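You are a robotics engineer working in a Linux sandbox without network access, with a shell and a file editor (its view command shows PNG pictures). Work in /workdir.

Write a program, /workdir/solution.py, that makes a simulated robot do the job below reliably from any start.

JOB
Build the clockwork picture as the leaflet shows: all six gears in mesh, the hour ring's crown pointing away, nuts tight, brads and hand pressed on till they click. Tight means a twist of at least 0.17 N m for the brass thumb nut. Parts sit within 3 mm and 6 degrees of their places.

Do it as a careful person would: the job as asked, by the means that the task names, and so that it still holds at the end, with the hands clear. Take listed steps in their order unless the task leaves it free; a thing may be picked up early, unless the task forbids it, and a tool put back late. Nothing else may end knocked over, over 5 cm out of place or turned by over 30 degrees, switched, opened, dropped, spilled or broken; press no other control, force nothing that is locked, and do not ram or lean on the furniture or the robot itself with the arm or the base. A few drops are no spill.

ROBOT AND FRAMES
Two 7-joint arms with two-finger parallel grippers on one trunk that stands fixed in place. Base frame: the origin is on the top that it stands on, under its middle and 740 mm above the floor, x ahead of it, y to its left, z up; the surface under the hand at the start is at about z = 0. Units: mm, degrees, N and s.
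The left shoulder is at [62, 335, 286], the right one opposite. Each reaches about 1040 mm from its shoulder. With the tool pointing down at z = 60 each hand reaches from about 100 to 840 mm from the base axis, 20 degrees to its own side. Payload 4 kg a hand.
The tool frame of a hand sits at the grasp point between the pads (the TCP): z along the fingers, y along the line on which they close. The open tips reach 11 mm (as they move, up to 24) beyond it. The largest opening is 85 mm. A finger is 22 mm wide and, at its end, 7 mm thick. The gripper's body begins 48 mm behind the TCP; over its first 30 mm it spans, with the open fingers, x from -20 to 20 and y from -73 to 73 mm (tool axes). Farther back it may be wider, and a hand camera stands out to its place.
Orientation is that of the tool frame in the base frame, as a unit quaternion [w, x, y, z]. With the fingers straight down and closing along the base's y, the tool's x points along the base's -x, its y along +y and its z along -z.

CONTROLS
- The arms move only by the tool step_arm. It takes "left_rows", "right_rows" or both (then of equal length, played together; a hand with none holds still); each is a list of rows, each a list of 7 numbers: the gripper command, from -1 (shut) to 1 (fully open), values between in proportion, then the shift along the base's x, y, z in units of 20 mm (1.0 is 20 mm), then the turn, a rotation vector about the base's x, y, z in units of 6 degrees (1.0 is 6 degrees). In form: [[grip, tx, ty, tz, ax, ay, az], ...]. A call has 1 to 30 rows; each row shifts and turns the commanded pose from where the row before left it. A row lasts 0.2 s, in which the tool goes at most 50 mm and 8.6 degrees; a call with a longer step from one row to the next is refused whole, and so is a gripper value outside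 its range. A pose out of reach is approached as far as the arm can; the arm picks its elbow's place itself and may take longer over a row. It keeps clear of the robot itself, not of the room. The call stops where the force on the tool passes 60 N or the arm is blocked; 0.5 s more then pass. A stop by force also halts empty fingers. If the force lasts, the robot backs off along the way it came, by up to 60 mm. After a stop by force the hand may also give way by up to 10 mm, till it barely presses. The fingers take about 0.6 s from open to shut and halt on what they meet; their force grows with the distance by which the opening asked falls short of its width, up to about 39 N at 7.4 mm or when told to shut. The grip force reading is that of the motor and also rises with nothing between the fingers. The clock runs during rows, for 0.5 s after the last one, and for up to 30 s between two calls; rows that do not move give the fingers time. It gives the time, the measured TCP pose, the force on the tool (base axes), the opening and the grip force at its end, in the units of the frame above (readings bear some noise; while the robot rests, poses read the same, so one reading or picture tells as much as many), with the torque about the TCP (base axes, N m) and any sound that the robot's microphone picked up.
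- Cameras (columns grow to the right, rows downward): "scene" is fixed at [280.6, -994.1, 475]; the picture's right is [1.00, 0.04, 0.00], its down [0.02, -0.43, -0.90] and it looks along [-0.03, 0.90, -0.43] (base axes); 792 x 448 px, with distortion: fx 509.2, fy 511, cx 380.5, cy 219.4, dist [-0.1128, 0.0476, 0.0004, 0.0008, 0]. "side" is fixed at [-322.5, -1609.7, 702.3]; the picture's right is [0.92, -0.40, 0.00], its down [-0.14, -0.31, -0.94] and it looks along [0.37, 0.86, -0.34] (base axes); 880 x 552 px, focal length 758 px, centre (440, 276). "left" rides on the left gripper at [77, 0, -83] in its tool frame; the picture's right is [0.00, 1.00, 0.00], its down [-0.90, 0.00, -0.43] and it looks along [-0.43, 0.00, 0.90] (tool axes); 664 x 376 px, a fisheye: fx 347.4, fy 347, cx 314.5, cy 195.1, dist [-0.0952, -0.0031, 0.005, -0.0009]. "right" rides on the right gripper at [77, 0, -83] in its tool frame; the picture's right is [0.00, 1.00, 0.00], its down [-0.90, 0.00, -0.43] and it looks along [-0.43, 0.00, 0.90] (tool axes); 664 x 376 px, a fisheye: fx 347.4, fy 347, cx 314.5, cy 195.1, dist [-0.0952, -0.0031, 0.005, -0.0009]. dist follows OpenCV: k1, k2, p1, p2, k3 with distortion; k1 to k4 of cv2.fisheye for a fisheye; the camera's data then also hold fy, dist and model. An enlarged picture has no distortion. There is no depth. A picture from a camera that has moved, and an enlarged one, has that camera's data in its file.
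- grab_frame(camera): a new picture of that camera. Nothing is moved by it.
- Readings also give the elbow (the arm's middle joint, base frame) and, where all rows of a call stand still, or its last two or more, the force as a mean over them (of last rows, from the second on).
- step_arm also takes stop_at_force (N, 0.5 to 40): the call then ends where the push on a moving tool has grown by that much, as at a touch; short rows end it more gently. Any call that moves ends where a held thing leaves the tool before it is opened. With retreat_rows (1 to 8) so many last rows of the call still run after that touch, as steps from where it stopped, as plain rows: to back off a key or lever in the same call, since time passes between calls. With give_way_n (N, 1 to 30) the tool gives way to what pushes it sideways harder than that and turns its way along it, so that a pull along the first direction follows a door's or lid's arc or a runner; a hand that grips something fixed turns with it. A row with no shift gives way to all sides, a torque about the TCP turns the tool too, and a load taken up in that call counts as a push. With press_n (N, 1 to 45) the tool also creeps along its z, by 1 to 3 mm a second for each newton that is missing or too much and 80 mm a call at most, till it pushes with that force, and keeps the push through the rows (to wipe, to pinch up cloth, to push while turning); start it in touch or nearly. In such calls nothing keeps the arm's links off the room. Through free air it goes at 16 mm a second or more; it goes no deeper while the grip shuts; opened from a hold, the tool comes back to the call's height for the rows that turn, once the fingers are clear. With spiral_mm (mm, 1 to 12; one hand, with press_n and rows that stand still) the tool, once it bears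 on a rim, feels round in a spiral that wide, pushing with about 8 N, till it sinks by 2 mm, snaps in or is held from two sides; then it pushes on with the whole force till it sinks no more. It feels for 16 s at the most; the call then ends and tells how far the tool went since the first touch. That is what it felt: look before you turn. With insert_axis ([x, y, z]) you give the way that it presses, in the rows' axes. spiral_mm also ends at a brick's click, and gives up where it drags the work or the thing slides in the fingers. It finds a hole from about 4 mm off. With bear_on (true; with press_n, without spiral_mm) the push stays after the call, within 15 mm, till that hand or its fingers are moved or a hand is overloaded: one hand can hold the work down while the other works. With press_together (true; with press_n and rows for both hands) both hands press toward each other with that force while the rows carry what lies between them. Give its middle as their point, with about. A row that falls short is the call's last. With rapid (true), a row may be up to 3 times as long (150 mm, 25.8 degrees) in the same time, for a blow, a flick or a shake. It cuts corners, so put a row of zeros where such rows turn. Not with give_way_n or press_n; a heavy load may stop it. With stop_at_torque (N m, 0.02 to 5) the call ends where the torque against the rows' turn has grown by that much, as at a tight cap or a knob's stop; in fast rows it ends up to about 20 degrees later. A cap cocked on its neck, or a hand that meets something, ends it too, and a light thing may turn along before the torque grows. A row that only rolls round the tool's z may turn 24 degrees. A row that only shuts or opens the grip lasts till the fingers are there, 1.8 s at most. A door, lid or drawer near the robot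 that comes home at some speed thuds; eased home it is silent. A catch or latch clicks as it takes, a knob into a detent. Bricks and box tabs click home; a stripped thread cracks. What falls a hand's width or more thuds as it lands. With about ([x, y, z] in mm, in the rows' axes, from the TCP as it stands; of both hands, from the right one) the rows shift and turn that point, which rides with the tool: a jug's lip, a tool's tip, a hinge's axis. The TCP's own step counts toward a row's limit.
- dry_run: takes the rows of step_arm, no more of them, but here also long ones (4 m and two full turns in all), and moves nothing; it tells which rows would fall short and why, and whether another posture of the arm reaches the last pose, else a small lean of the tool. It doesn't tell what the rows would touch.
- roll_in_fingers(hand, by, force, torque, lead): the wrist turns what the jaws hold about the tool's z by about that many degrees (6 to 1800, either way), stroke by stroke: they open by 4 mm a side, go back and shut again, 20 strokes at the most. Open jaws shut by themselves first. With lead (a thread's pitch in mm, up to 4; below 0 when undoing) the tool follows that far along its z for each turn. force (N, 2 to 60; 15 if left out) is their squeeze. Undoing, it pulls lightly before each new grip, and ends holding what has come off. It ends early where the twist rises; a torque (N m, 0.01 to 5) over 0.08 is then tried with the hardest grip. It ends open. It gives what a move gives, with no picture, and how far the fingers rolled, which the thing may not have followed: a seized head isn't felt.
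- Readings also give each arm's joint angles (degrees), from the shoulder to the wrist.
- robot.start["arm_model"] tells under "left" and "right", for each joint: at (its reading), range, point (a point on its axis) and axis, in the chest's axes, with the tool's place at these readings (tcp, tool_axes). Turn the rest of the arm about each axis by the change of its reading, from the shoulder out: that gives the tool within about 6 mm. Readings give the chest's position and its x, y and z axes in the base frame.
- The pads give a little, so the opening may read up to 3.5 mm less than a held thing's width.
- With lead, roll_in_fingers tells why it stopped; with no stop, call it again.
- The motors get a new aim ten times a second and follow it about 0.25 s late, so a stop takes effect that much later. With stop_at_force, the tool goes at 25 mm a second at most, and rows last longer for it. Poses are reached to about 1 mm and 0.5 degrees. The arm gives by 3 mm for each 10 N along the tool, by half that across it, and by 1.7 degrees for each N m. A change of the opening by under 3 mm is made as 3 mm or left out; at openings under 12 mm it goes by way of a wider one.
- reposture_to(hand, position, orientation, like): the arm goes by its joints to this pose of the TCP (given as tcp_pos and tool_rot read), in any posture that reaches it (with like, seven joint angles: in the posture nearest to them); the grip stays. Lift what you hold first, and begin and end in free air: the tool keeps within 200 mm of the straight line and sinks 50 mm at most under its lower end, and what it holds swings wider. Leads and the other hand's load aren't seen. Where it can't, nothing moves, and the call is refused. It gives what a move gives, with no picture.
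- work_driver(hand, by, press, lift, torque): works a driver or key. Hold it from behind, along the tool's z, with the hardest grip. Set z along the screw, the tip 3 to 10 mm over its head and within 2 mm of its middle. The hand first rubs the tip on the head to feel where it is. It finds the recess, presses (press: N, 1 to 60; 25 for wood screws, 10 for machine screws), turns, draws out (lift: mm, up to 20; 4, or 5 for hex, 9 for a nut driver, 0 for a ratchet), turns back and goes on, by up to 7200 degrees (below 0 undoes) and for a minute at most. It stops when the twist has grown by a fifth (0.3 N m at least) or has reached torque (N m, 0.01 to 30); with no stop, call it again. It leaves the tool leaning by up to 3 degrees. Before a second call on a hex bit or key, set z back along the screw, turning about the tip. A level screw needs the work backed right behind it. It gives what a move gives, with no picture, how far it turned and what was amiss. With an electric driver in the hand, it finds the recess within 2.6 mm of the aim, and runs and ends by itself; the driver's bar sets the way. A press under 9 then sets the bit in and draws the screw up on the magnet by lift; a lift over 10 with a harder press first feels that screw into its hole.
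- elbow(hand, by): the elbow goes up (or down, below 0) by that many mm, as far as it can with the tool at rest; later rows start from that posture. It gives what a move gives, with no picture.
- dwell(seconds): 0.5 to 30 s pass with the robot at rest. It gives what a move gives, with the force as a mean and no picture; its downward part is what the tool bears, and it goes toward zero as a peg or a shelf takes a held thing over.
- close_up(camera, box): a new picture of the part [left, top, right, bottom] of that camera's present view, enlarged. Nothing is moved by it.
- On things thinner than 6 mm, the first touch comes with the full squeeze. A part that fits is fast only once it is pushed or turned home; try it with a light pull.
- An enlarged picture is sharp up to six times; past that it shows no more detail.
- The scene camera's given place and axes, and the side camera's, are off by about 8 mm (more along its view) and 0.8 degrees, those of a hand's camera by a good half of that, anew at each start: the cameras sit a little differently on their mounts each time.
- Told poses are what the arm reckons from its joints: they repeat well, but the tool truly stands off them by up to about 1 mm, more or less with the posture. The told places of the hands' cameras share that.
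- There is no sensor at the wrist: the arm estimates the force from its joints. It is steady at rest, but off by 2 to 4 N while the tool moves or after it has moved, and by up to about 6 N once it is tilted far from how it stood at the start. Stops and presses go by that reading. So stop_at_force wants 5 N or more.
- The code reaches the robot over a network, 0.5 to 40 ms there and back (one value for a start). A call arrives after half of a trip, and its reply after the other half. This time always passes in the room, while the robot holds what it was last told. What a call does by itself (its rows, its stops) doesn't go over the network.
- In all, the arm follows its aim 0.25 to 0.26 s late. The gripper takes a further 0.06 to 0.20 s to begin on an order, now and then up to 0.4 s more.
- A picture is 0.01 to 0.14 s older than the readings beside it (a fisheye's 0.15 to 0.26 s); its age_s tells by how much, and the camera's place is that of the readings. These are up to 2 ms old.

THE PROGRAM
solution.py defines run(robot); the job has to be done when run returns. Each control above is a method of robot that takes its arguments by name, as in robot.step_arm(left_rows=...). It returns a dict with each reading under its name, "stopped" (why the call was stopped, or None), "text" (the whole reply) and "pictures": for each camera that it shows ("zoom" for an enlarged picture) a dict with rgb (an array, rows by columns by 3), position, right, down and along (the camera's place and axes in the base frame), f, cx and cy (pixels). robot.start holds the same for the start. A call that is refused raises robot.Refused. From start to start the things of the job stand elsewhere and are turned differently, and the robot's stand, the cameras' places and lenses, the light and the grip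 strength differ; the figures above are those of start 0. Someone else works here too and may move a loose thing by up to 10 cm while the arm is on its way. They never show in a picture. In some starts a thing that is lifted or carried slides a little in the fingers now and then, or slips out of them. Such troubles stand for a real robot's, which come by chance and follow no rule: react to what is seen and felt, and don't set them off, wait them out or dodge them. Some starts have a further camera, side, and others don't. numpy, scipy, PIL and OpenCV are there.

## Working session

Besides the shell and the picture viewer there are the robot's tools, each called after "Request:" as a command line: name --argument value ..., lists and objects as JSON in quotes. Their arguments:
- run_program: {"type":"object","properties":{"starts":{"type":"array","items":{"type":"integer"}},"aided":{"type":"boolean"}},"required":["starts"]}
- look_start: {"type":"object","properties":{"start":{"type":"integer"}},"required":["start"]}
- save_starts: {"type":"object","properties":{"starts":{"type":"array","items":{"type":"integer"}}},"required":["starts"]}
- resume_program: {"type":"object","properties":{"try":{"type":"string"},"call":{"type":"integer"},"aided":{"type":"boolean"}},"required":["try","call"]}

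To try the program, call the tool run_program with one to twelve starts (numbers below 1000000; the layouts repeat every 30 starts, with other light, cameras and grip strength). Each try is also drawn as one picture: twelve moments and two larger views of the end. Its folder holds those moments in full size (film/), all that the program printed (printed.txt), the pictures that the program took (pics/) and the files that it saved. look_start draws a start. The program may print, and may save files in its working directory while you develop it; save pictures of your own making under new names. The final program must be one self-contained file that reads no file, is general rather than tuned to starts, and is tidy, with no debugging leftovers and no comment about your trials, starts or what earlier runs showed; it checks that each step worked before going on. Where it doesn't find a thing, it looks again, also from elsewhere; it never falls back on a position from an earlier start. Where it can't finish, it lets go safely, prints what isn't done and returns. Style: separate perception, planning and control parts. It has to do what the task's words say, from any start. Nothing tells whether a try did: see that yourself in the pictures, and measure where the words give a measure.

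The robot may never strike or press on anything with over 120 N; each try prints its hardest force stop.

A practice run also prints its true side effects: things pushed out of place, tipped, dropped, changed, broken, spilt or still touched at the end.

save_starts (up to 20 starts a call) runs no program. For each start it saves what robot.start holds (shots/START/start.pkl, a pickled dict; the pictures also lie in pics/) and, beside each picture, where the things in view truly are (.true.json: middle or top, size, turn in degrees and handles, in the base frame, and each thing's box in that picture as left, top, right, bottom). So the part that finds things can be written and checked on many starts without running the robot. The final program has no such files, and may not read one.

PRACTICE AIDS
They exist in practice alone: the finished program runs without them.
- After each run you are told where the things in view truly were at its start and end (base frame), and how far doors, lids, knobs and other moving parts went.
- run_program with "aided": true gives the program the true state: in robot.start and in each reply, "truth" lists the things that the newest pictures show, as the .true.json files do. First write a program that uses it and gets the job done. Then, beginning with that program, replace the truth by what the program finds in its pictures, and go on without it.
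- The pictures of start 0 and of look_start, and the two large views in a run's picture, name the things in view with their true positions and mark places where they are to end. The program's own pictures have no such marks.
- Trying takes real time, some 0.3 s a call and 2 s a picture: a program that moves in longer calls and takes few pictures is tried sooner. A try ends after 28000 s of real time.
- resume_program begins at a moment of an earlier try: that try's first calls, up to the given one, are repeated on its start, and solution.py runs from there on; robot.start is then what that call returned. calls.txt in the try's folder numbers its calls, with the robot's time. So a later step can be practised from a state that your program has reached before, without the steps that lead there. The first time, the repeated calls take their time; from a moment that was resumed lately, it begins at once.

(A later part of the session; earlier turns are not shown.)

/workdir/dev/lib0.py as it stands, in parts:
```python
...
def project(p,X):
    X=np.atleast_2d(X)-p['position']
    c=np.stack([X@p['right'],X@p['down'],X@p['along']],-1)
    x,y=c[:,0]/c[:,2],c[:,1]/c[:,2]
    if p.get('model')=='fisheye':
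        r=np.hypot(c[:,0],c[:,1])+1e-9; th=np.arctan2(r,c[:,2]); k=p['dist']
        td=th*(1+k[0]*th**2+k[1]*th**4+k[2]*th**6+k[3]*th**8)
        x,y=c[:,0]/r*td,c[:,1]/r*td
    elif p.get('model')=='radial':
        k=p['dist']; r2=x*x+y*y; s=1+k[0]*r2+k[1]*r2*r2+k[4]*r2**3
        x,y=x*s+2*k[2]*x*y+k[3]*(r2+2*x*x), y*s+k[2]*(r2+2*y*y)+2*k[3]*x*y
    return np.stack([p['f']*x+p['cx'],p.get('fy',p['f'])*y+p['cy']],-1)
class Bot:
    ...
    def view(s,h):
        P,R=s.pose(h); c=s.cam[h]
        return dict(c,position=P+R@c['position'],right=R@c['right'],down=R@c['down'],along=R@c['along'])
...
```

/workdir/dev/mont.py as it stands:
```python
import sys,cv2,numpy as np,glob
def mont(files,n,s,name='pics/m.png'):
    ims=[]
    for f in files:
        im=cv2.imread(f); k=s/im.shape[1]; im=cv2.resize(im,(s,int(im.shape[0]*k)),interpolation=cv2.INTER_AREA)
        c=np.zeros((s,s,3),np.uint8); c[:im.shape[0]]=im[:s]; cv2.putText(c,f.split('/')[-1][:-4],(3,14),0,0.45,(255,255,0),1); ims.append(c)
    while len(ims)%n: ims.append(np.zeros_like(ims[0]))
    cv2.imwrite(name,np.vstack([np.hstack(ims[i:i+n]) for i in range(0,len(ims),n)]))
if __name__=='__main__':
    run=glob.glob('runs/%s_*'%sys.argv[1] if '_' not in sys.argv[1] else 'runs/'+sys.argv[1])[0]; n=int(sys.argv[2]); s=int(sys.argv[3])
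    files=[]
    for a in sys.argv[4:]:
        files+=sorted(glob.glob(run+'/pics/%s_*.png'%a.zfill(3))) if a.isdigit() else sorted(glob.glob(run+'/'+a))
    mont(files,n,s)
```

```bash
cd /workdir; cut -c1-400 runs/008_start4/printed.txt | head -15; python3 dev/mont.py 008 3 480 'pics/*zoom.png'; python3 -c "
import cv2; im=cv2.imread('pics/m.png'); cv2.imwrite('pics/m.png',im[:960])"; cat runs/008_start4/calls.txt | tail -57 | head -42 | awk '{printf "%s:%s:%s ",$1,$2,$4}'
```

```text
spacer l t 97.3 [367.9, 72.1, 64.0] F [-0.7, -0.7, -0.4] T [0.19, -0.1, -0.14] op 14.8 40.7 ["stopped in row 16 (left hand): the force on the tool changed by as much as was asked; the commanded pose now lies on the row's line, as far along as the tool got"]
left l t 100.0 [367.5, 71.7, 110.3] F [-1.7, -1.5, -1.2] T [0.18, -0.35, -0.18] op 25.0 0.0 []
 right t 107.2 [330.4, -99.6, 200.1] [0.002, 0.706, 0.708, 0.001] F [1.0, 0.9, 0.5] T [-0.48, 0.07, 0.01] op 85.0 0.0 J [31.7, 14.3, -10.7, 111.8, 3.5, 54.1, 46.1] STOP None
spacer at r t 112.7 [231.9, 198.3, 27.5] F [0.7, -0.3, 1.0] T [-0.35, 0.16, -0.01] op 31.6 0.0 []
spacer grip r t 113.8 [231.9, 198.3, 27.6] F [0.7, -0.3, 1.3] T [-0.36, 0.16, -0.02] op 14.8 40.6 []
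spacer over r t 117.5 [262.0, 72.8, 79.7] F [0.2, -0.6, -0.9] T [-0.31, 0.24, -0.04] op 14.8 40.7 []
spacer down, want z 51.5 r t 122.2 [262.2, 72.3, 64.5] F [0.2, -0.3, 0.0] T [-0.44, 0.21, 0.17] op 14.8 40.7 ["stopped in row 21 (right hand): the force on the tool changed by as much as was asked; the commanded pose now lies on the row's line, as far along as the tool got"]
left r t 124.9 [262.2, 73.0, 110.7] F [0.6, -0.6, 0.1] T [-0.25, 0.14, 0.14] op 25.7 0.1 []
ring at r t 131.2 [227.9, 294.9, 31.3] F [1.7, 0.7, 0.9] T [-0.32, 0.34, -0.08] op 31.6 0.2 []
ring grip r t 132.2 [227.9, 294.8, 31.2] F [1.9, 0.5, 1.0] T [-0.36, 0.28, -0.06] op 19.5 41.1 []
ring over r t 137.4 [314.6, 108.8, 74.5] F [0.3, -0.5, 0.1] T [-0.26, 0.1, 0.15] op 19.5 41.3 []
ring down, want z 54.5 r t 142.6 [314.7, 108.8, 53.9] F [1.5, -0.3, 4.1] T [-0.52, 0.17, 0.23] op 19.5 40.9 []
left r t 145.7 [313.9, 108.8, 108.1] F [1.8, 0.7, -0.5] T [-0.38, 0.27, 0.04] op 25.4 0.0 []
nut at l t 154.1 [364.2, 198.9, 27.4] F [1.0, -1.6, -0.5] T [0.17, 0.21, -0.03] op 41.0 0.0 []
nut grip l t 155.3 [364.3, 198.9, 27.5] F [1.3, -1.6, -0.2] T [0.19, 0.21, -0.05] op 25.0 41.2 []
86:97.3:step_arm 87:98.8:step_arm 88:100.0:step_arm 89:101.9:step_arm 90:107.2:reposture_to 91:109.1:step_arm 92:110.2:step_arm 93:111.6:step_arm 94:112.7:step_arm 95:113.8:step_arm 96:115.0:step_arm 97:115.0:close_up 98:116.6:step_arm 99:117.5:step_arm 100:122.2:step_arm 101:122.2:close_up 102:123.8:step_arm 103:124.9:step_arm 104:127.2:step_arm 105:128.2:step_arm 106:130.1:step_arm 107:131.2:step_arm 108:132.2:step_arm 109:133.3:step_arm 110:133.4:close_up 111:136.5:step_arm 112:137.4:step_arm 113:142.6:step_arm 114:142.6:close_up 115:144.6:step_arm 116:145.7:step_arm 117:148.0:step_arm 118:150.5:step_arm 119:151.7:step_arm 120:153.0:step_arm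 121:154.1:step_arm 122:155.3:step_arm 123:156.4:step_arm 124:156.4:close_up 125:158.0:step_arm 126:158.9:step_arm 127:160.3:step_arm 
```

View /workdir/pics/m.png

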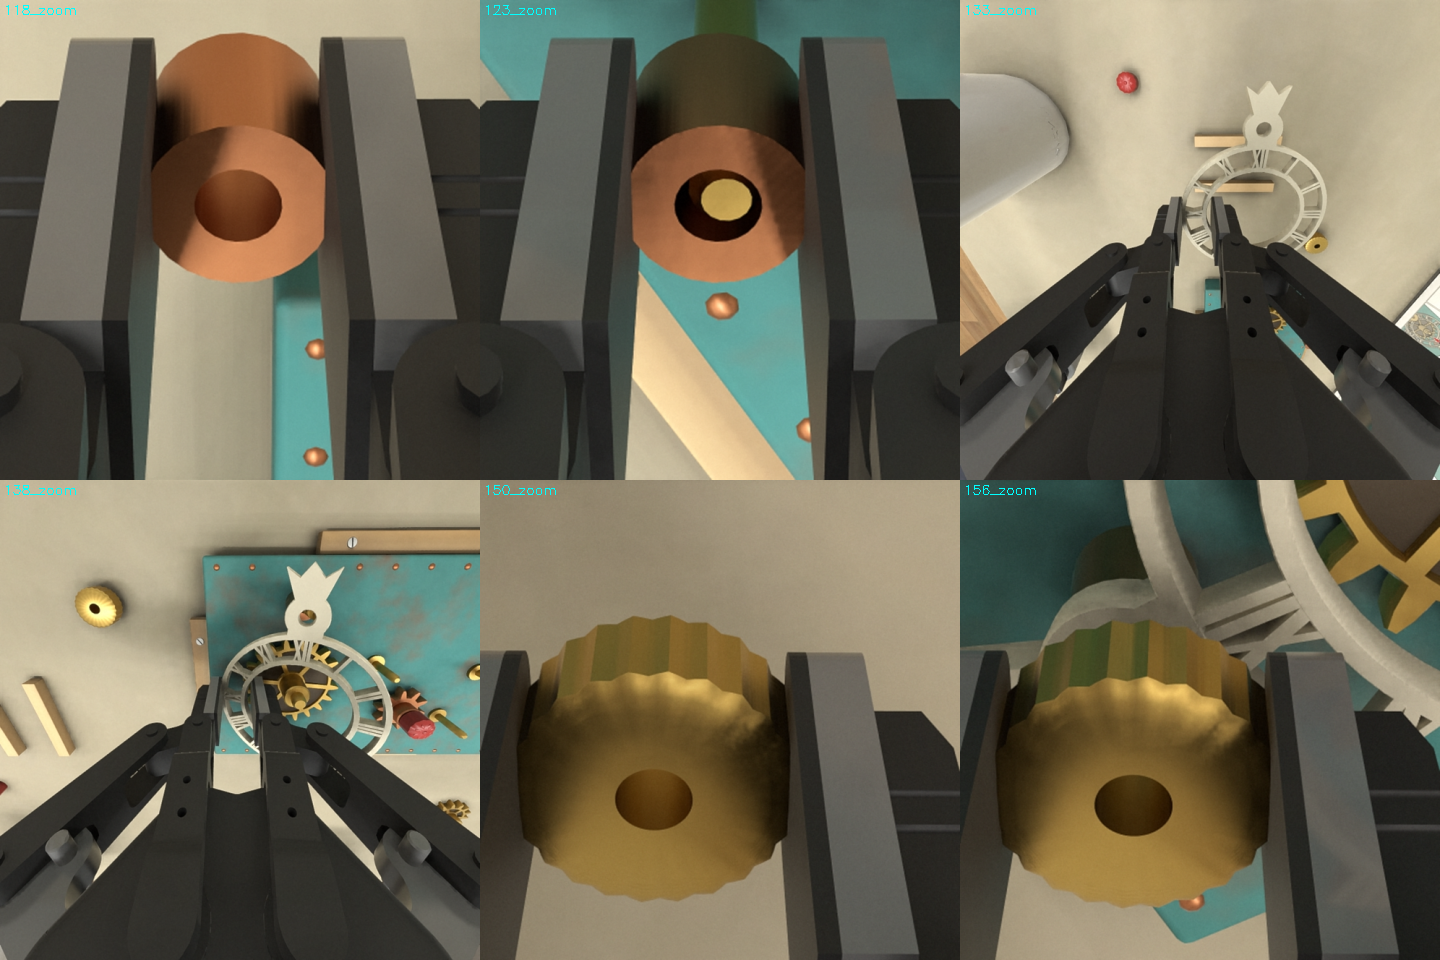

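```bash
mkdir -p /workdir/src; cd /workdir; cat > src/a_geometry.py <<'EOF'
"""Builds the clockwork picture: gears, brads, spacers, hour ring, thumb nuts and hand, in the leaflet's order.

Parts of this file: geometry, the kit, perception, planning, control, the job.
Lengths are in mm and angles in degrees; a pose is a 4 x 4 matrix.
"""
import itertools
from dataclasses import dataclass, field

import cv2
import numpy as np
from scipy.optimize import least_squares
from scipy.spatial.transform import Rotation

# ======================================================================== geometry

UP = np.array([0.0, 0.0, 1.0])


def turn(vector):
    """Rotation matrix of a rotation vector."""
    return cv2.Rodrigues(np.radians(np.asarray(vector, float)))[0]


def turn_vector(rotation):
    return Rotation.from_matrix(rotation).as_rotvec(degrees=True)


def pose_of(position, rotation=np.eye(3)):
    pose = np.eye(4)
    pose[:3, :3], pose[:3, 3] = rotation, position
    return pose


def upright(position, yaw=0.0):
    return pose_of(position, turn(UP * yaw))


def moved(pose, shift):
    return pose_of(pose[:3, 3] + shift, pose[:3, :3])


def nudged(pose, change):
    """The pose shifted and turned along its own axes by six numbers."""
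    return pose @ pose_of(change[:3], turn(change[3:]))


def apply(pose, points):
    return np.asarray(points, float) @ pose[:3, :3].T + pose[:3, 3]


def inverse(pose):
    return pose_of(-pose[:3, :3].T @ pose[:3, 3], pose[:3, :3].T)


def bearing(vector):
    return float(np.degrees(np.arctan2(vector[1], vector[0])))


def heading(angle):
    return np.array([np.cos(np.radians(angle)), np.sin(np.radians(angle)), 0.0])


def yaw_of(pose):
    return bearing(pose[:, 0])


def lean_of(pose):
    return float(np.degrees(np.arccos(np.clip(pose[2, 2], -1, 1))))


def wrap(angle, period=360.0):
    return (angle + period / 2) % period - period / 2


def apart(a, b):
    """Level distance between two points."""
    return float(np.hypot(a[0] - b[0], a[1] - b[1]))


def box_points(xs, ys, zs):
    return np.array(list(itertools.product(xs, ys, zs)), float)

EOF
cat > src/b_kit.py <<'EOF'

# ======================================================================== the kit

RIM, FOOT = 0.0, 1.0  # a foot edge shows only on the side that faces the camera


def circle(radius, z, kind=RIM, centre=(0, 0), count=48, span=(0, 360)):
    """Edge samples, one a row: point, outward normal, kind."""
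    normals = np.array([heading(a) for a in span[0] + (np.arange(count) + 0.5) * (span[1] - span[0]) / count])
    return np.c_[normals * radius + [*centre, z], normals, np.full(count, kind)]


def outline(corners, z, kind=RIM, spacing=1.6):
    """Edge samples along a line of corners that runs anticlockwise."""
    rows = []
    for a, b in zip(np.array(corners[:-1], float), np.array(corners[1:], float)):
        length = np.linalg.norm(b - a)
        count = max(1, round(length / spacing))
        normal = np.array([b[1] - a[1], a[0] - b[0]]) / length
        rows += [[*(a + (b - a) * (k + 0.5) / count), z, *normal, 0, kind] for k in range(count)]
    return np.array(rows)


def mirrored(half):
    return [(x, -y) for x, y in half] + [(x, y) for x, y in half[::-1] if y]


def repeated(sector, count):
    """The corners of one sector, repeated all the way round."""
    corners = [(turn(UP * 360 * k / count) @ [x, y, 0])[:2] for k in range(count) for x, y in sector]
    return corners + corners[:1]


@dataclass(eq=False)
class Shape:
    """A kind of part in its own frame, whose origin is the middle of its underside."""
    name: str
    colour: str
    radius: float
    height: float
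    period: float       # the turn after which it looks the same; 0 if it is round
    face: float         # the height of its most telling edges
    edges: np.ndarray
    bosses: list        # cylinders (radius, bottom, top) that hide edges behind them
    grip_width: float = 0.0
    grip_height: float = 0.0  # how far above its underside the fingertips end
    teeth: int = 0


def gear(name, colour, teeth, arbor=False):
    pitch = 1.5 * teeth
    root, hub = pitch - 3.75, 22.0 if arbor else 14.0
    tooth = mirrored([(root - 0.05, 1.92), (pitch, 1.4), (pitch + 2.42, 0.62)])
    edges = [outline(repeated(tooth, teeth), 5.9, spacing=2.2), circle(7.3, hub), circle(8.0, hub - 0.7)]
    edges.append(circle(3.1, 28.0, count=24) if arbor else circle(2.85, hub, count=32))
    if teeth > 10:
        edges.append(circle(root - 1.7, 5.9))
    bosses = [(8.0, 6.0, hub - 0.7)] + [(4.0, hub, 27.5)] * arbor
    return Shape(name, colour, pitch + 2.5, 28.0 if arbor else hub, 360 / teeth, 5.9, np.vstack(edges), bosses,
                 16.0, 7.2, teeth)


def hour_ring():
    edges = [circle(radius, 5.0, count=30, span=(start + 14, start + 166))
             for radius in (44.85, 42.25) for start in (0, 180)]
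    edges += [circle(radius, 5.0, count=56) for radius in (29.0, 31.7)]
    edges += [circle(3.8, 5.0, centre=(x, 0), count=20) for x in (-53, 53)]
    edges += [circle(9.8, 5.0, centre=(-53, 0), count=26, span=(60, 300))]
    edges += [circle(9.8, 5.0, centre=(53, 0), count=7, span=span) for span in ((50, 120), (240, 310))]
    edges += [outline(mirrored([(61.0, 6.7), (73.7, 11.0), (69.2, 4.7), (75.8, 0)]), 5.0, spacing=1.2)]
    return Shape("hour ring", "ivory", 76.0, 5.0, 360, 5.0, np.vstack(edges), [], 18.0, -2.0)


GEARS = [gear("largest brass gear", "brass", 20, arbor=True), gear("large pewter gear", "pewter", 18),
         gear("smallest copper gear", "copper", 10), gear("medium brass gear", "brass", 14),
         gear("small pewter gear", "pewter", 12), gear("broad copper gear", "copper", 16)]
ROSETTE = repeated([(8.25, 0), (7.53, 2.02)], 12)
BRAD = Shape("enamel brad", "red", 8.3, 11.0, 30, 8.2,
             np.vstack([outline(ROSETTE, 8.2, spacing=1.0), circle(8.0, 0, FOOT), circle(1.3, 10.4, count=12)]),
             [], 16.0, 1.5)
SPACER = Shape("copper spacer", "copper", 7.5, 14.0, 0, 14.0,
               np.vstack([circle(7.5, 14.0), circle(3.45, 14.0, count=40), circle(7.5, 0, FOOT)]), [], 15.0, 3.0)
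NUT = Shape("brass thumb nut", "brass", 12.8, 14.0, 0, 13.5,
            np.vstack([circle(12.5, 13.0), circle(3.37, 14.0, count=48), circle(12.5, 0, FOOT)]), [], 25.0, 3.0)
POINTER = mirrored([(8.5, 1.6), (22.7, 1.25), (25.5, 5.0), (37.5, 0)])
HAND = Shape("clock hand", "black", 38.0, 11.0, 360, 9.0,
             np.vstack([circle(8.0, 9.0), circle(8.0, 0, FOOT, count=32), outline(POINTER, 2.0, spacing=1.2)]),
             [(8.0, 0.0, 9.0)], 16.0, 2.5)
RING = hour_ring()
KIT = {**{shape: 1 for shape in GEARS}, BRAD: 5, SPACER: 2, RING: 1, NUT: 2, HAND: 1}

# The board's frame lies in the middle of its face: x away from the robot, y to the left.
BOARD_TOP = 18.0
BOARD_HALF = np.array([80.0, 130.0])
PINS = [(0.0, 72.0), (12.04, 15.37), (-23.1, -9.24), (-32.65, -44.88), (5.3, -57.21), (31.71, -91.02)]
STUDS = [(53.0, 72.0), (-53.0, 72.0)]
RIVETS = [(x, y) for x in (-72, 72) for y in range(-120, 121, 20) if y not in (60, 80)]
BOARD = Shape("board", "teal", 153.0, 32.0, 360, 0.0,
              np.vstack([circle(1.45, 0.0, centre=rivet, count=8) for rivet in RIVETS]), [])

EOF
cat > src/c_view.py <<'EOF'

# ======================================================================== perception


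class View:
    """A picture from a hand's camera, and where that camera was."""

    def __init__(self, picture, mount):
        axes = np.array([picture["right"], picture["down"], picture["along"]], float).T
        self.told = pose_of(picture["position"], Rotation.from_matrix(axes).as_matrix())
        self.pose = self.told @ mount
        self.focal = np.array([picture["f"], picture.get("fy", picture["f"])], float)
        self.centre = np.array([picture["cx"], picture["cy"]], float) - 0.5
        self.fisheye = picture["dist"] if picture.get("model") == "fisheye" else None
        self.rgb = np.asarray(picture["rgb"])
        lit = cv2.blur(self.rgb.max(axis=2), (3, 3)) > 6
        self.usable = cv2.erode(lit.astype(np.uint8), np.ones((5, 5), np.uint8), borderValue=0)
        level = max(np.median(self.rgb[lit]), 30.0) if lit.any() else 30.0
        self.tone = np.sqrt(self.rgb.astype(np.float32) / np.float32(level)) * 100

    @property
    def eye(self):
        return self.pose[:3, 3]

    def project(self, points):
        local = (np.asarray(points, float) - self.eye) @ self.pose[:3, :3]
        if self.fisheye is None:
            return local[..., :2] / np.maximum(local[..., 2:], 1e-3) * self.focal + self.centre
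        off = np.linalg.norm(local[..., :2], axis=-1, keepdims=True) + 1e-9
        angle = np.arctan2(off, local[..., 2:])
        bent = angle * (1 + sum(k * np.minimum(angle, 1.3) ** (2 * i + 2) for i, k in enumerate(self.fisheye)))
        return local[..., :2] / off * bent * self.focal + self.centre

    def scale(self, point):
        """Pixels to the mm at this point."""
        return self.focal[0] / np.linalg.norm(np.asarray(point) - self.eye)

    def sample(self, image, pixels):
        grid = np.clip(pixels, -9, 9999).astype(np.float32)
        grid = grid if grid.ndim == 3 else grid[None]
        values = cv2.remap(image, grid[..., 0], grid[..., 1], cv2.INTER_LINEAR)
        return values if pixels.ndim == 3 else values[0]

    def sees(self, pixels):
        return self.sample(self.usable, pixels) > 0

    def plane(self, pose, half, step):
        """Pixels of a grid in the pose's xy plane, x along its columns and y along its rows."""
        xs, ys = (np.arange(-round(h / step), round(h / step) + 1) * step for h in np.broadcast_to(half, 2))
        grid = np.stack([*np.meshgrid(xs, ys), np.zeros((len(ys), len(xs)))], axis=-1)
        return self.project(apply(pose, grid))

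    def hide(self, corners):
        """Leaves out the part of the picture that the convex body with these corners covers."""
        shares = np.linspace(0, 1, 5)[:, None, None, None]
        points = (corners[None, :, None] * shares + corners[None, None] * (1 - shares)).reshape(-1, 3)
        points = points[(points - self.eye) @ self.pose[:3, 2] > 5]
        if len(points) > 2:
            pixels = np.clip(self.project(points), -9999, 9999).round().astype(np.int32)
            cv2.fillConvexPoly(self.usable, cv2.convexHull(pixels), 0)


def tip_reach(opening):
    """How far the fingertips stand beyond the TCP."""
    return float(np.interp(opening, [0, 16, 30, 50, 70, 85], [24.0, 24.4, 23.7, 21.1, 16.2, 11.0]))


def finger_bodies(opening):
    """Convex bodies in the tool frame that cover the fingers and the palm."""
    tip, gap = tip_reach(opening), opening / 2 - 0.4
    bodies = [box_points((-22, 22), (-42, 42), (-50, -90))]
    for side in (-1, 1):
        pad = box_points((-11.6, 11.6), (side * gap, side * (gap + 8.6)), (tip + 0.5, tip - 39))
        back = box_points((-8, 8), (side * gap, side * (gap + 16)), (tip - 5, tip - 39))
        links = np.vstack([box_points((-16, 16), (side * (gap + 3), side * (gap + 33)), (tip - 38,)),
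                           box_points((-21, 21), (side * 4, side * 74), (-62,))])
        bodies += [pad, back, links]
    return bodies


def visible_edges(shape, pose, view):
    """The shape's edge samples that the shape itself does not hide from the camera."""
    points, normals, kinds = shape.edges[:, :3], shape.edges[:, 3:6], shape.edges[:, 6]
    rays = apply(inverse(pose), view.eye) - points
    shown = (kinds == RIM) | ((rays * normals).sum(axis=1) > 0.08 * np.linalg.norm(rays, axis=1))
    slopes = rays[:, :2] / np.maximum(rays[:, 2:], 1e-3)
    for radius, bottom, top in shape.bosses:
        nearest = -(points[:, :2] * slopes).sum(axis=1) / ((slopes ** 2).sum(axis=1) + 1e-9)
        rise = np.clip(nearest, np.maximum(bottom - points[:, 2], 0), top - points[:, 2])
        inside = np.linalg.norm(points[:, :2] + slopes * rise[:, None], axis=1) < radius + 0.3
        shown &= ~(inside & (points[:, 2] < top - 0.1) & (kinds == RIM))
    return shape.edges[shown]


def edge_field(view, pose, half, step):
    """The picture's edges on a plane, as vectors of twice their angle and of length up to 1."""
    pixels = view.plane(pose, half, step)
    blur = max(0.5 * step * view.scale(pose[:3, 3]), 0.6)
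    flat = cv2.GaussianBlur(view.sample(cv2.GaussianBlur(view.tone, (0, 0), blur), pixels), (0, 0), 0.7)
    gx, gy = cv2.Sobel(flat, cv2.CV_32F, 1, 0) / 8, cv2.Sobel(flat, cv2.CV_32F, 0, 1) / 8
    xx, yy, xy = (gx * gx).sum(axis=2), (gy * gy).sum(axis=2), (gx * gy).sum(axis=2)
    seen = cv2.erode(view.sees(pixels).astype(np.uint8), np.ones((3, 3), np.uint8))
    vectors = np.dstack([xx - yy, 2 * xy]) * (seen / (xx + yy + 9.0))[..., None]
    return vectors.astype(np.float32), seen.astype(np.float32)


def match(view, shape, guess, reach, spin=180.0):
    """Slides and spins the shape in its own plane to where its edges suit the picture best."""
    step = float(np.clip(shape.radius / 45, 0.3, 0.6))
    face = guess @ pose_of(UP * shape.face)
    eye = apply(inverse(face), view.eye)
    size = int((shape.radius + 16) / step)
    vectors, seen = edge_field(view, face, (size + int(reach / step)) * step, step)
    spin, pace = min(spin, shape.period / 2), np.degrees(1.5 * step / shape.radius)
    best = (-1.0, guess)
    for angle in np.linspace(-spin, spin, 1 + int(2 * spin / pace)) if spin > pace else [0.0]:
        spun = upright(np.zeros(3), angle)
        edges = visible_edges(shape, guess @ spun, view)
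        points = apply(spun, edges[:, :3] - UP * shape.face)
        flat = eye[:2] + (points[:, :2] - eye[:2]) * (eye[2] / (eye[2] - points[:, 2:]))
        cells = np.clip(np.round(flat / step).astype(int) + size, 0, 2 * size)
        doubled = 2 * (np.arctan2(edges[:, 4], edges[:, 3]) + np.radians(angle))
        pattern = np.zeros((2 * size + 1, 2 * size + 1, 3), np.float32)
        pattern[cells[:, 1], cells[:, 0]] = np.c_[np.cos(doubled), np.sin(doubled), np.ones(len(edges))]
        counts = cv2.matchTemplate(seen, pattern[..., 2].copy(), cv2.TM_CCORR)
        scores = cv2.matchTemplate(vectors, pattern[..., :2].copy(), cv2.TM_CCORR)
        scores /= np.maximum(counts, 0.4 * len(edges))
        _, score, _, cell = cv2.minMaxLoc(scores)
        if score > best[0]:
            shift = (np.array(cell) - (scores.shape[0] - 1) / 2) * step
            best = (score, guess @ upright([*shift, 0], angle))
    return best[1]


def find_edges(view, shape, pose, reach):
    """For each visible edge sample the likeliest edge across it: points, pixels, normals and sample count."""
    edges = visible_edges(shape, pose, view)
    points = apply(pose, edges[:, :3])
    pixels = view.project(points)
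    along = view.project(points + 0.05 * np.cross(UP, edges[:, 3:6]) @ pose[:3, :3].T) - pixels
    normals = along[:, ::-1] * [1, -1] / (np.linalg.norm(along, axis=1, keepdims=True) + 1e-12)
    scale = view.scale(pose[:3, 3])
    blur, width = max(0.7, 0.07 * scale), max(reach * scale, 1.5)
    offsets = np.linspace(-width, width, 25)
    lines = pixels[:, None] + offsets[None, :, None] * normals[:, None]
    smooth = cv2.GaussianBlur(view.tone, (0, 0), blur)
    lead = normals[:, None] * blur
    strength = np.linalg.norm(view.sample(smooth, lines + lead) - view.sample(smooth, lines - lead), axis=2)
    before, here, after = strength[:, :-2], strength[:, 1:-1], strength[:, 2:]
    merit = here * (here >= before) * (here > after) * (1 - 0.7 * (offsets[1:-1] / width) ** 2)
    peak = (np.arange(len(edges)), merit.argmax(axis=1))
    fine = 0.5 * (before[peak] - after[peak]) / np.minimum(before[peak] - 2 * here[peak] + after[peak], -1e-6)
    found = pixels + normals * (offsets[1:-1][peak[1]] + fine * (offsets[1] - offsets[0]))[:, None]
    seen = view.sees(lines[:, ::12]).all(axis=1)
    good = seen & (merit[peak] > 2.5)
    return edges[good, :3], found[good], normals[good], int(seen.sum())


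@dataclass
class Fit:
    pose: np.ndarray
    quality: float  # the share of the samples in view that lie on an edge
    support: int    # how many those are


def refine(view, shape, start, slack, prior=None, reaches=(1.0, 0.6, 0.35, 0.3)):
    """Fits all six freedoms to the edges; slack tells how far each is likely to lie from the prior pose."""
    prior = start if prior is None else prior
    between = inverse(prior) @ start
    change = np.r_[between[:3, 3], turn_vector(between[:3, :3])]
    scale = view.scale(start[:3, 3])
    noise = max(0.12, 0.35 / scale)
    for reach in reaches:
        points, pixels, normals, count = find_edges(view, shape, nudged(prior, change), reach)
        if len(points) < 8:
            return Fit(start, 0.0, 0)

        def misses(trial):
            return ((view.project(apply(nudged(prior, trial), points)) - pixels) * normals).sum(axis=1) / scale

        for _ in range(4):
            miss = misses(change)
            slopes = np.stack([(misses(change + 0.01 * unit) - miss) / 0.01 for unit in np.eye(6)], axis=1)
            weights = 1 / (1 + (miss / max(noise, reach / 3)) ** 2) / (3 * noise) ** 2
            stiffness = 1 / np.square(slack)
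            change = change - np.linalg.solve(slopes.T @ (slopes * weights[:, None]) + np.diag(stiffness),
                                              slopes.T @ (weights * miss) + stiffness * change)
    support = int((np.abs(misses(change)) < 1.7 * noise).sum())
    return Fit(nudged(prior, change), support / max(count, 1), support)

EOF
cat > dev/tl.py <<'EOF'
import glob,json,sys,time
src=''.join(open(f).read() for f in sorted(glob.glob('/workdir/src/*.py')))
exec(compile(src,'src','exec'))
np.set_printoptions(precision=2,suppress=True,linewidth=170)
def load(f):
    p=json.load(open(f[:-4]+'.json')); p['rgb']=cv2.imread(f)[:,:,::-1].copy(); return p
def draw(v,shape,pose,im=None,col=(0,255,255)):
    im=v.rgb.copy() if im is None else im
    e=visible_edges(shape,pose,v); uv=v.project(apply(pose,e[:,:3])); ok=v.sees(uv)
    for (u,w),o in zip(uv,ok):
        if abs(u)<5000 and abs(w)<5000: cv2.circle(im,(int(u*16),int(w*16)),24,col if o else (255,0,0),-1,cv2.LINE_AA,4)
    return im
def sheet(ims,n,s,name='/workdir/pics/m.png'):
    out=[]
    for im in ims:
        k=s/max(im.shape[:2]); im=cv2.resize(im,None,fx=k,fy=k,interpolation=cv2.INTER_AREA); c=np.zeros((s,s,3),np.uint8); c[:im.shape[0],:im.shape[1]]=im[:s,:s]; out.append(c)
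    while len(out)%n: out.append(np.zeros_like(out[0]))
    cv2.imwrite(name,np.vstack([np.hstack(out[i:i+n]) for i in range(0,len(out),n)])[:,:,::-1])
def six(p): return np.r_[p[:3,3],turn_vector(p[:3,:3])]
TOLD=pose_of([77.2,-1.1,-81.7],Rotation.from_matrix(np.array([[0,1,0],[-.9033,0,-.429],[-.429,0,.9033]]).T).as_matrix())
EOF
cat > dev/t1.py <<'EOF'
exec(open('/workdir/dev/tl.py').read())
ML=pose_of([5.306,-2.935,4.856],turn([-.29,-.215,.371]).T); MR=pose_of([-0.856,4.185,-8.371])
ims=[]
FLIP=pose_of(np.zeros(3),np.diag([1.,-1,-1]))
for f,shape,M,w,off in [('006_start4/pics/021',GEARS[0],ML,15,[0,0,32.8]),('006_start4/pics/043',GEARS[2],ML,16,[0,0,31.9]),('006_start4/pics/068',BRAD,ML,16,[0,0,26.5]),('006_start4/pics/077',BRAD,ML,16,[0,0,22]),('006_start4/pics/099',SPACER,ML,15,[0,0,27.2]),('008_start4/pics/150',NUT,ML,25,[0,0,27.5]),('008_start4/pics/133',RING,MR,19.5,[0,37,22.2]),('008_start4/pics/138',RING,MR,19.5,[0,37,22.2])]:
    v=View(load('runs/'+f+'_zoom.png'),M); tool=v.told@inverse(TOLD)
    for b in finger_bodies(w): v.hide(apply(tool,b))
    g=tool@pose_of(off)@FLIP
    t=time.time(); m=match(v,shape,g,8,180 if shape is not RING else 10); t1=time.time()
    r=refine(v,shape,m,[3,3,3,3,3,5] if shape is not RING else [5,5,5,10,10,5],reaches=(1,.6,.35,.3) if shape is not RING else (3,3,2,2,1,1,.6,.4,.3)); t2=time.time()
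    print(shape.name,six(inverse(g)@m),six(inverse(g)@r.pose),round(r.quality,2),r.support,'%.2f %.2f'%(t1-t,t2-t1))
    im=draw(v,shape,r.pose); im[v.usable==0]//=2; im[v.usable==0,2]+=60; ims.append(im)
sheet(ims,4,400)
EOF
python3 dev/t1.py
```

```text
largest brass gear [-0.6  -0.   -0.    0.   -0.    5.73] [-1.02  0.06 -0.13  0.25  0.24  5.72] 0.84 173 0.06 0.02
smallest copper gear [  0.39   0.     0.    -0.    -0.   -14.  ] [ -0.1    0.05  -0.33   0.15   0.28 -12.92] 0.99 126 0.09 0.02
enamel brad [ 0.    0.    0.   -0.   -0.   11.67] [ 1.04 -0.01  1.12  0.26 -0.62 12.08] 0.95 57 0.05 0.01
enamel brad [ -1.5  -0.3   0.   -0.    0.  -15. ] [  0.46  -0.05   2.51   0.3   -0.78 -15.09] 0.79 45 0.05 0.01
copper spacer [ 0.6 -0.   0.   0.   0.   0. ] [ 0.41  0.03 -0.25  0.1  -0.12  0.  ] 0.99 86 0.01 0.01
brass thumb nut [ 0.9 -0.   0.   0.   0.   0. ] [ 0.61 -0.06 -0.37 -0.23 -0.05  0.  ] 0.79 78 0.02 0.01
hour ring [-0.    2.4   0.    0.    0.    1.03] [ 0.16  2.91  0.22 -0.2   0.18  0.35] 0.76 177 0.29 0.03
hour ring [-3.    4.2   0.    0.    0.   -1.72] [-3.05  3.71 -0.09 -0.67  3.16 -1.97] 0.29 68 0.29 0.04
```

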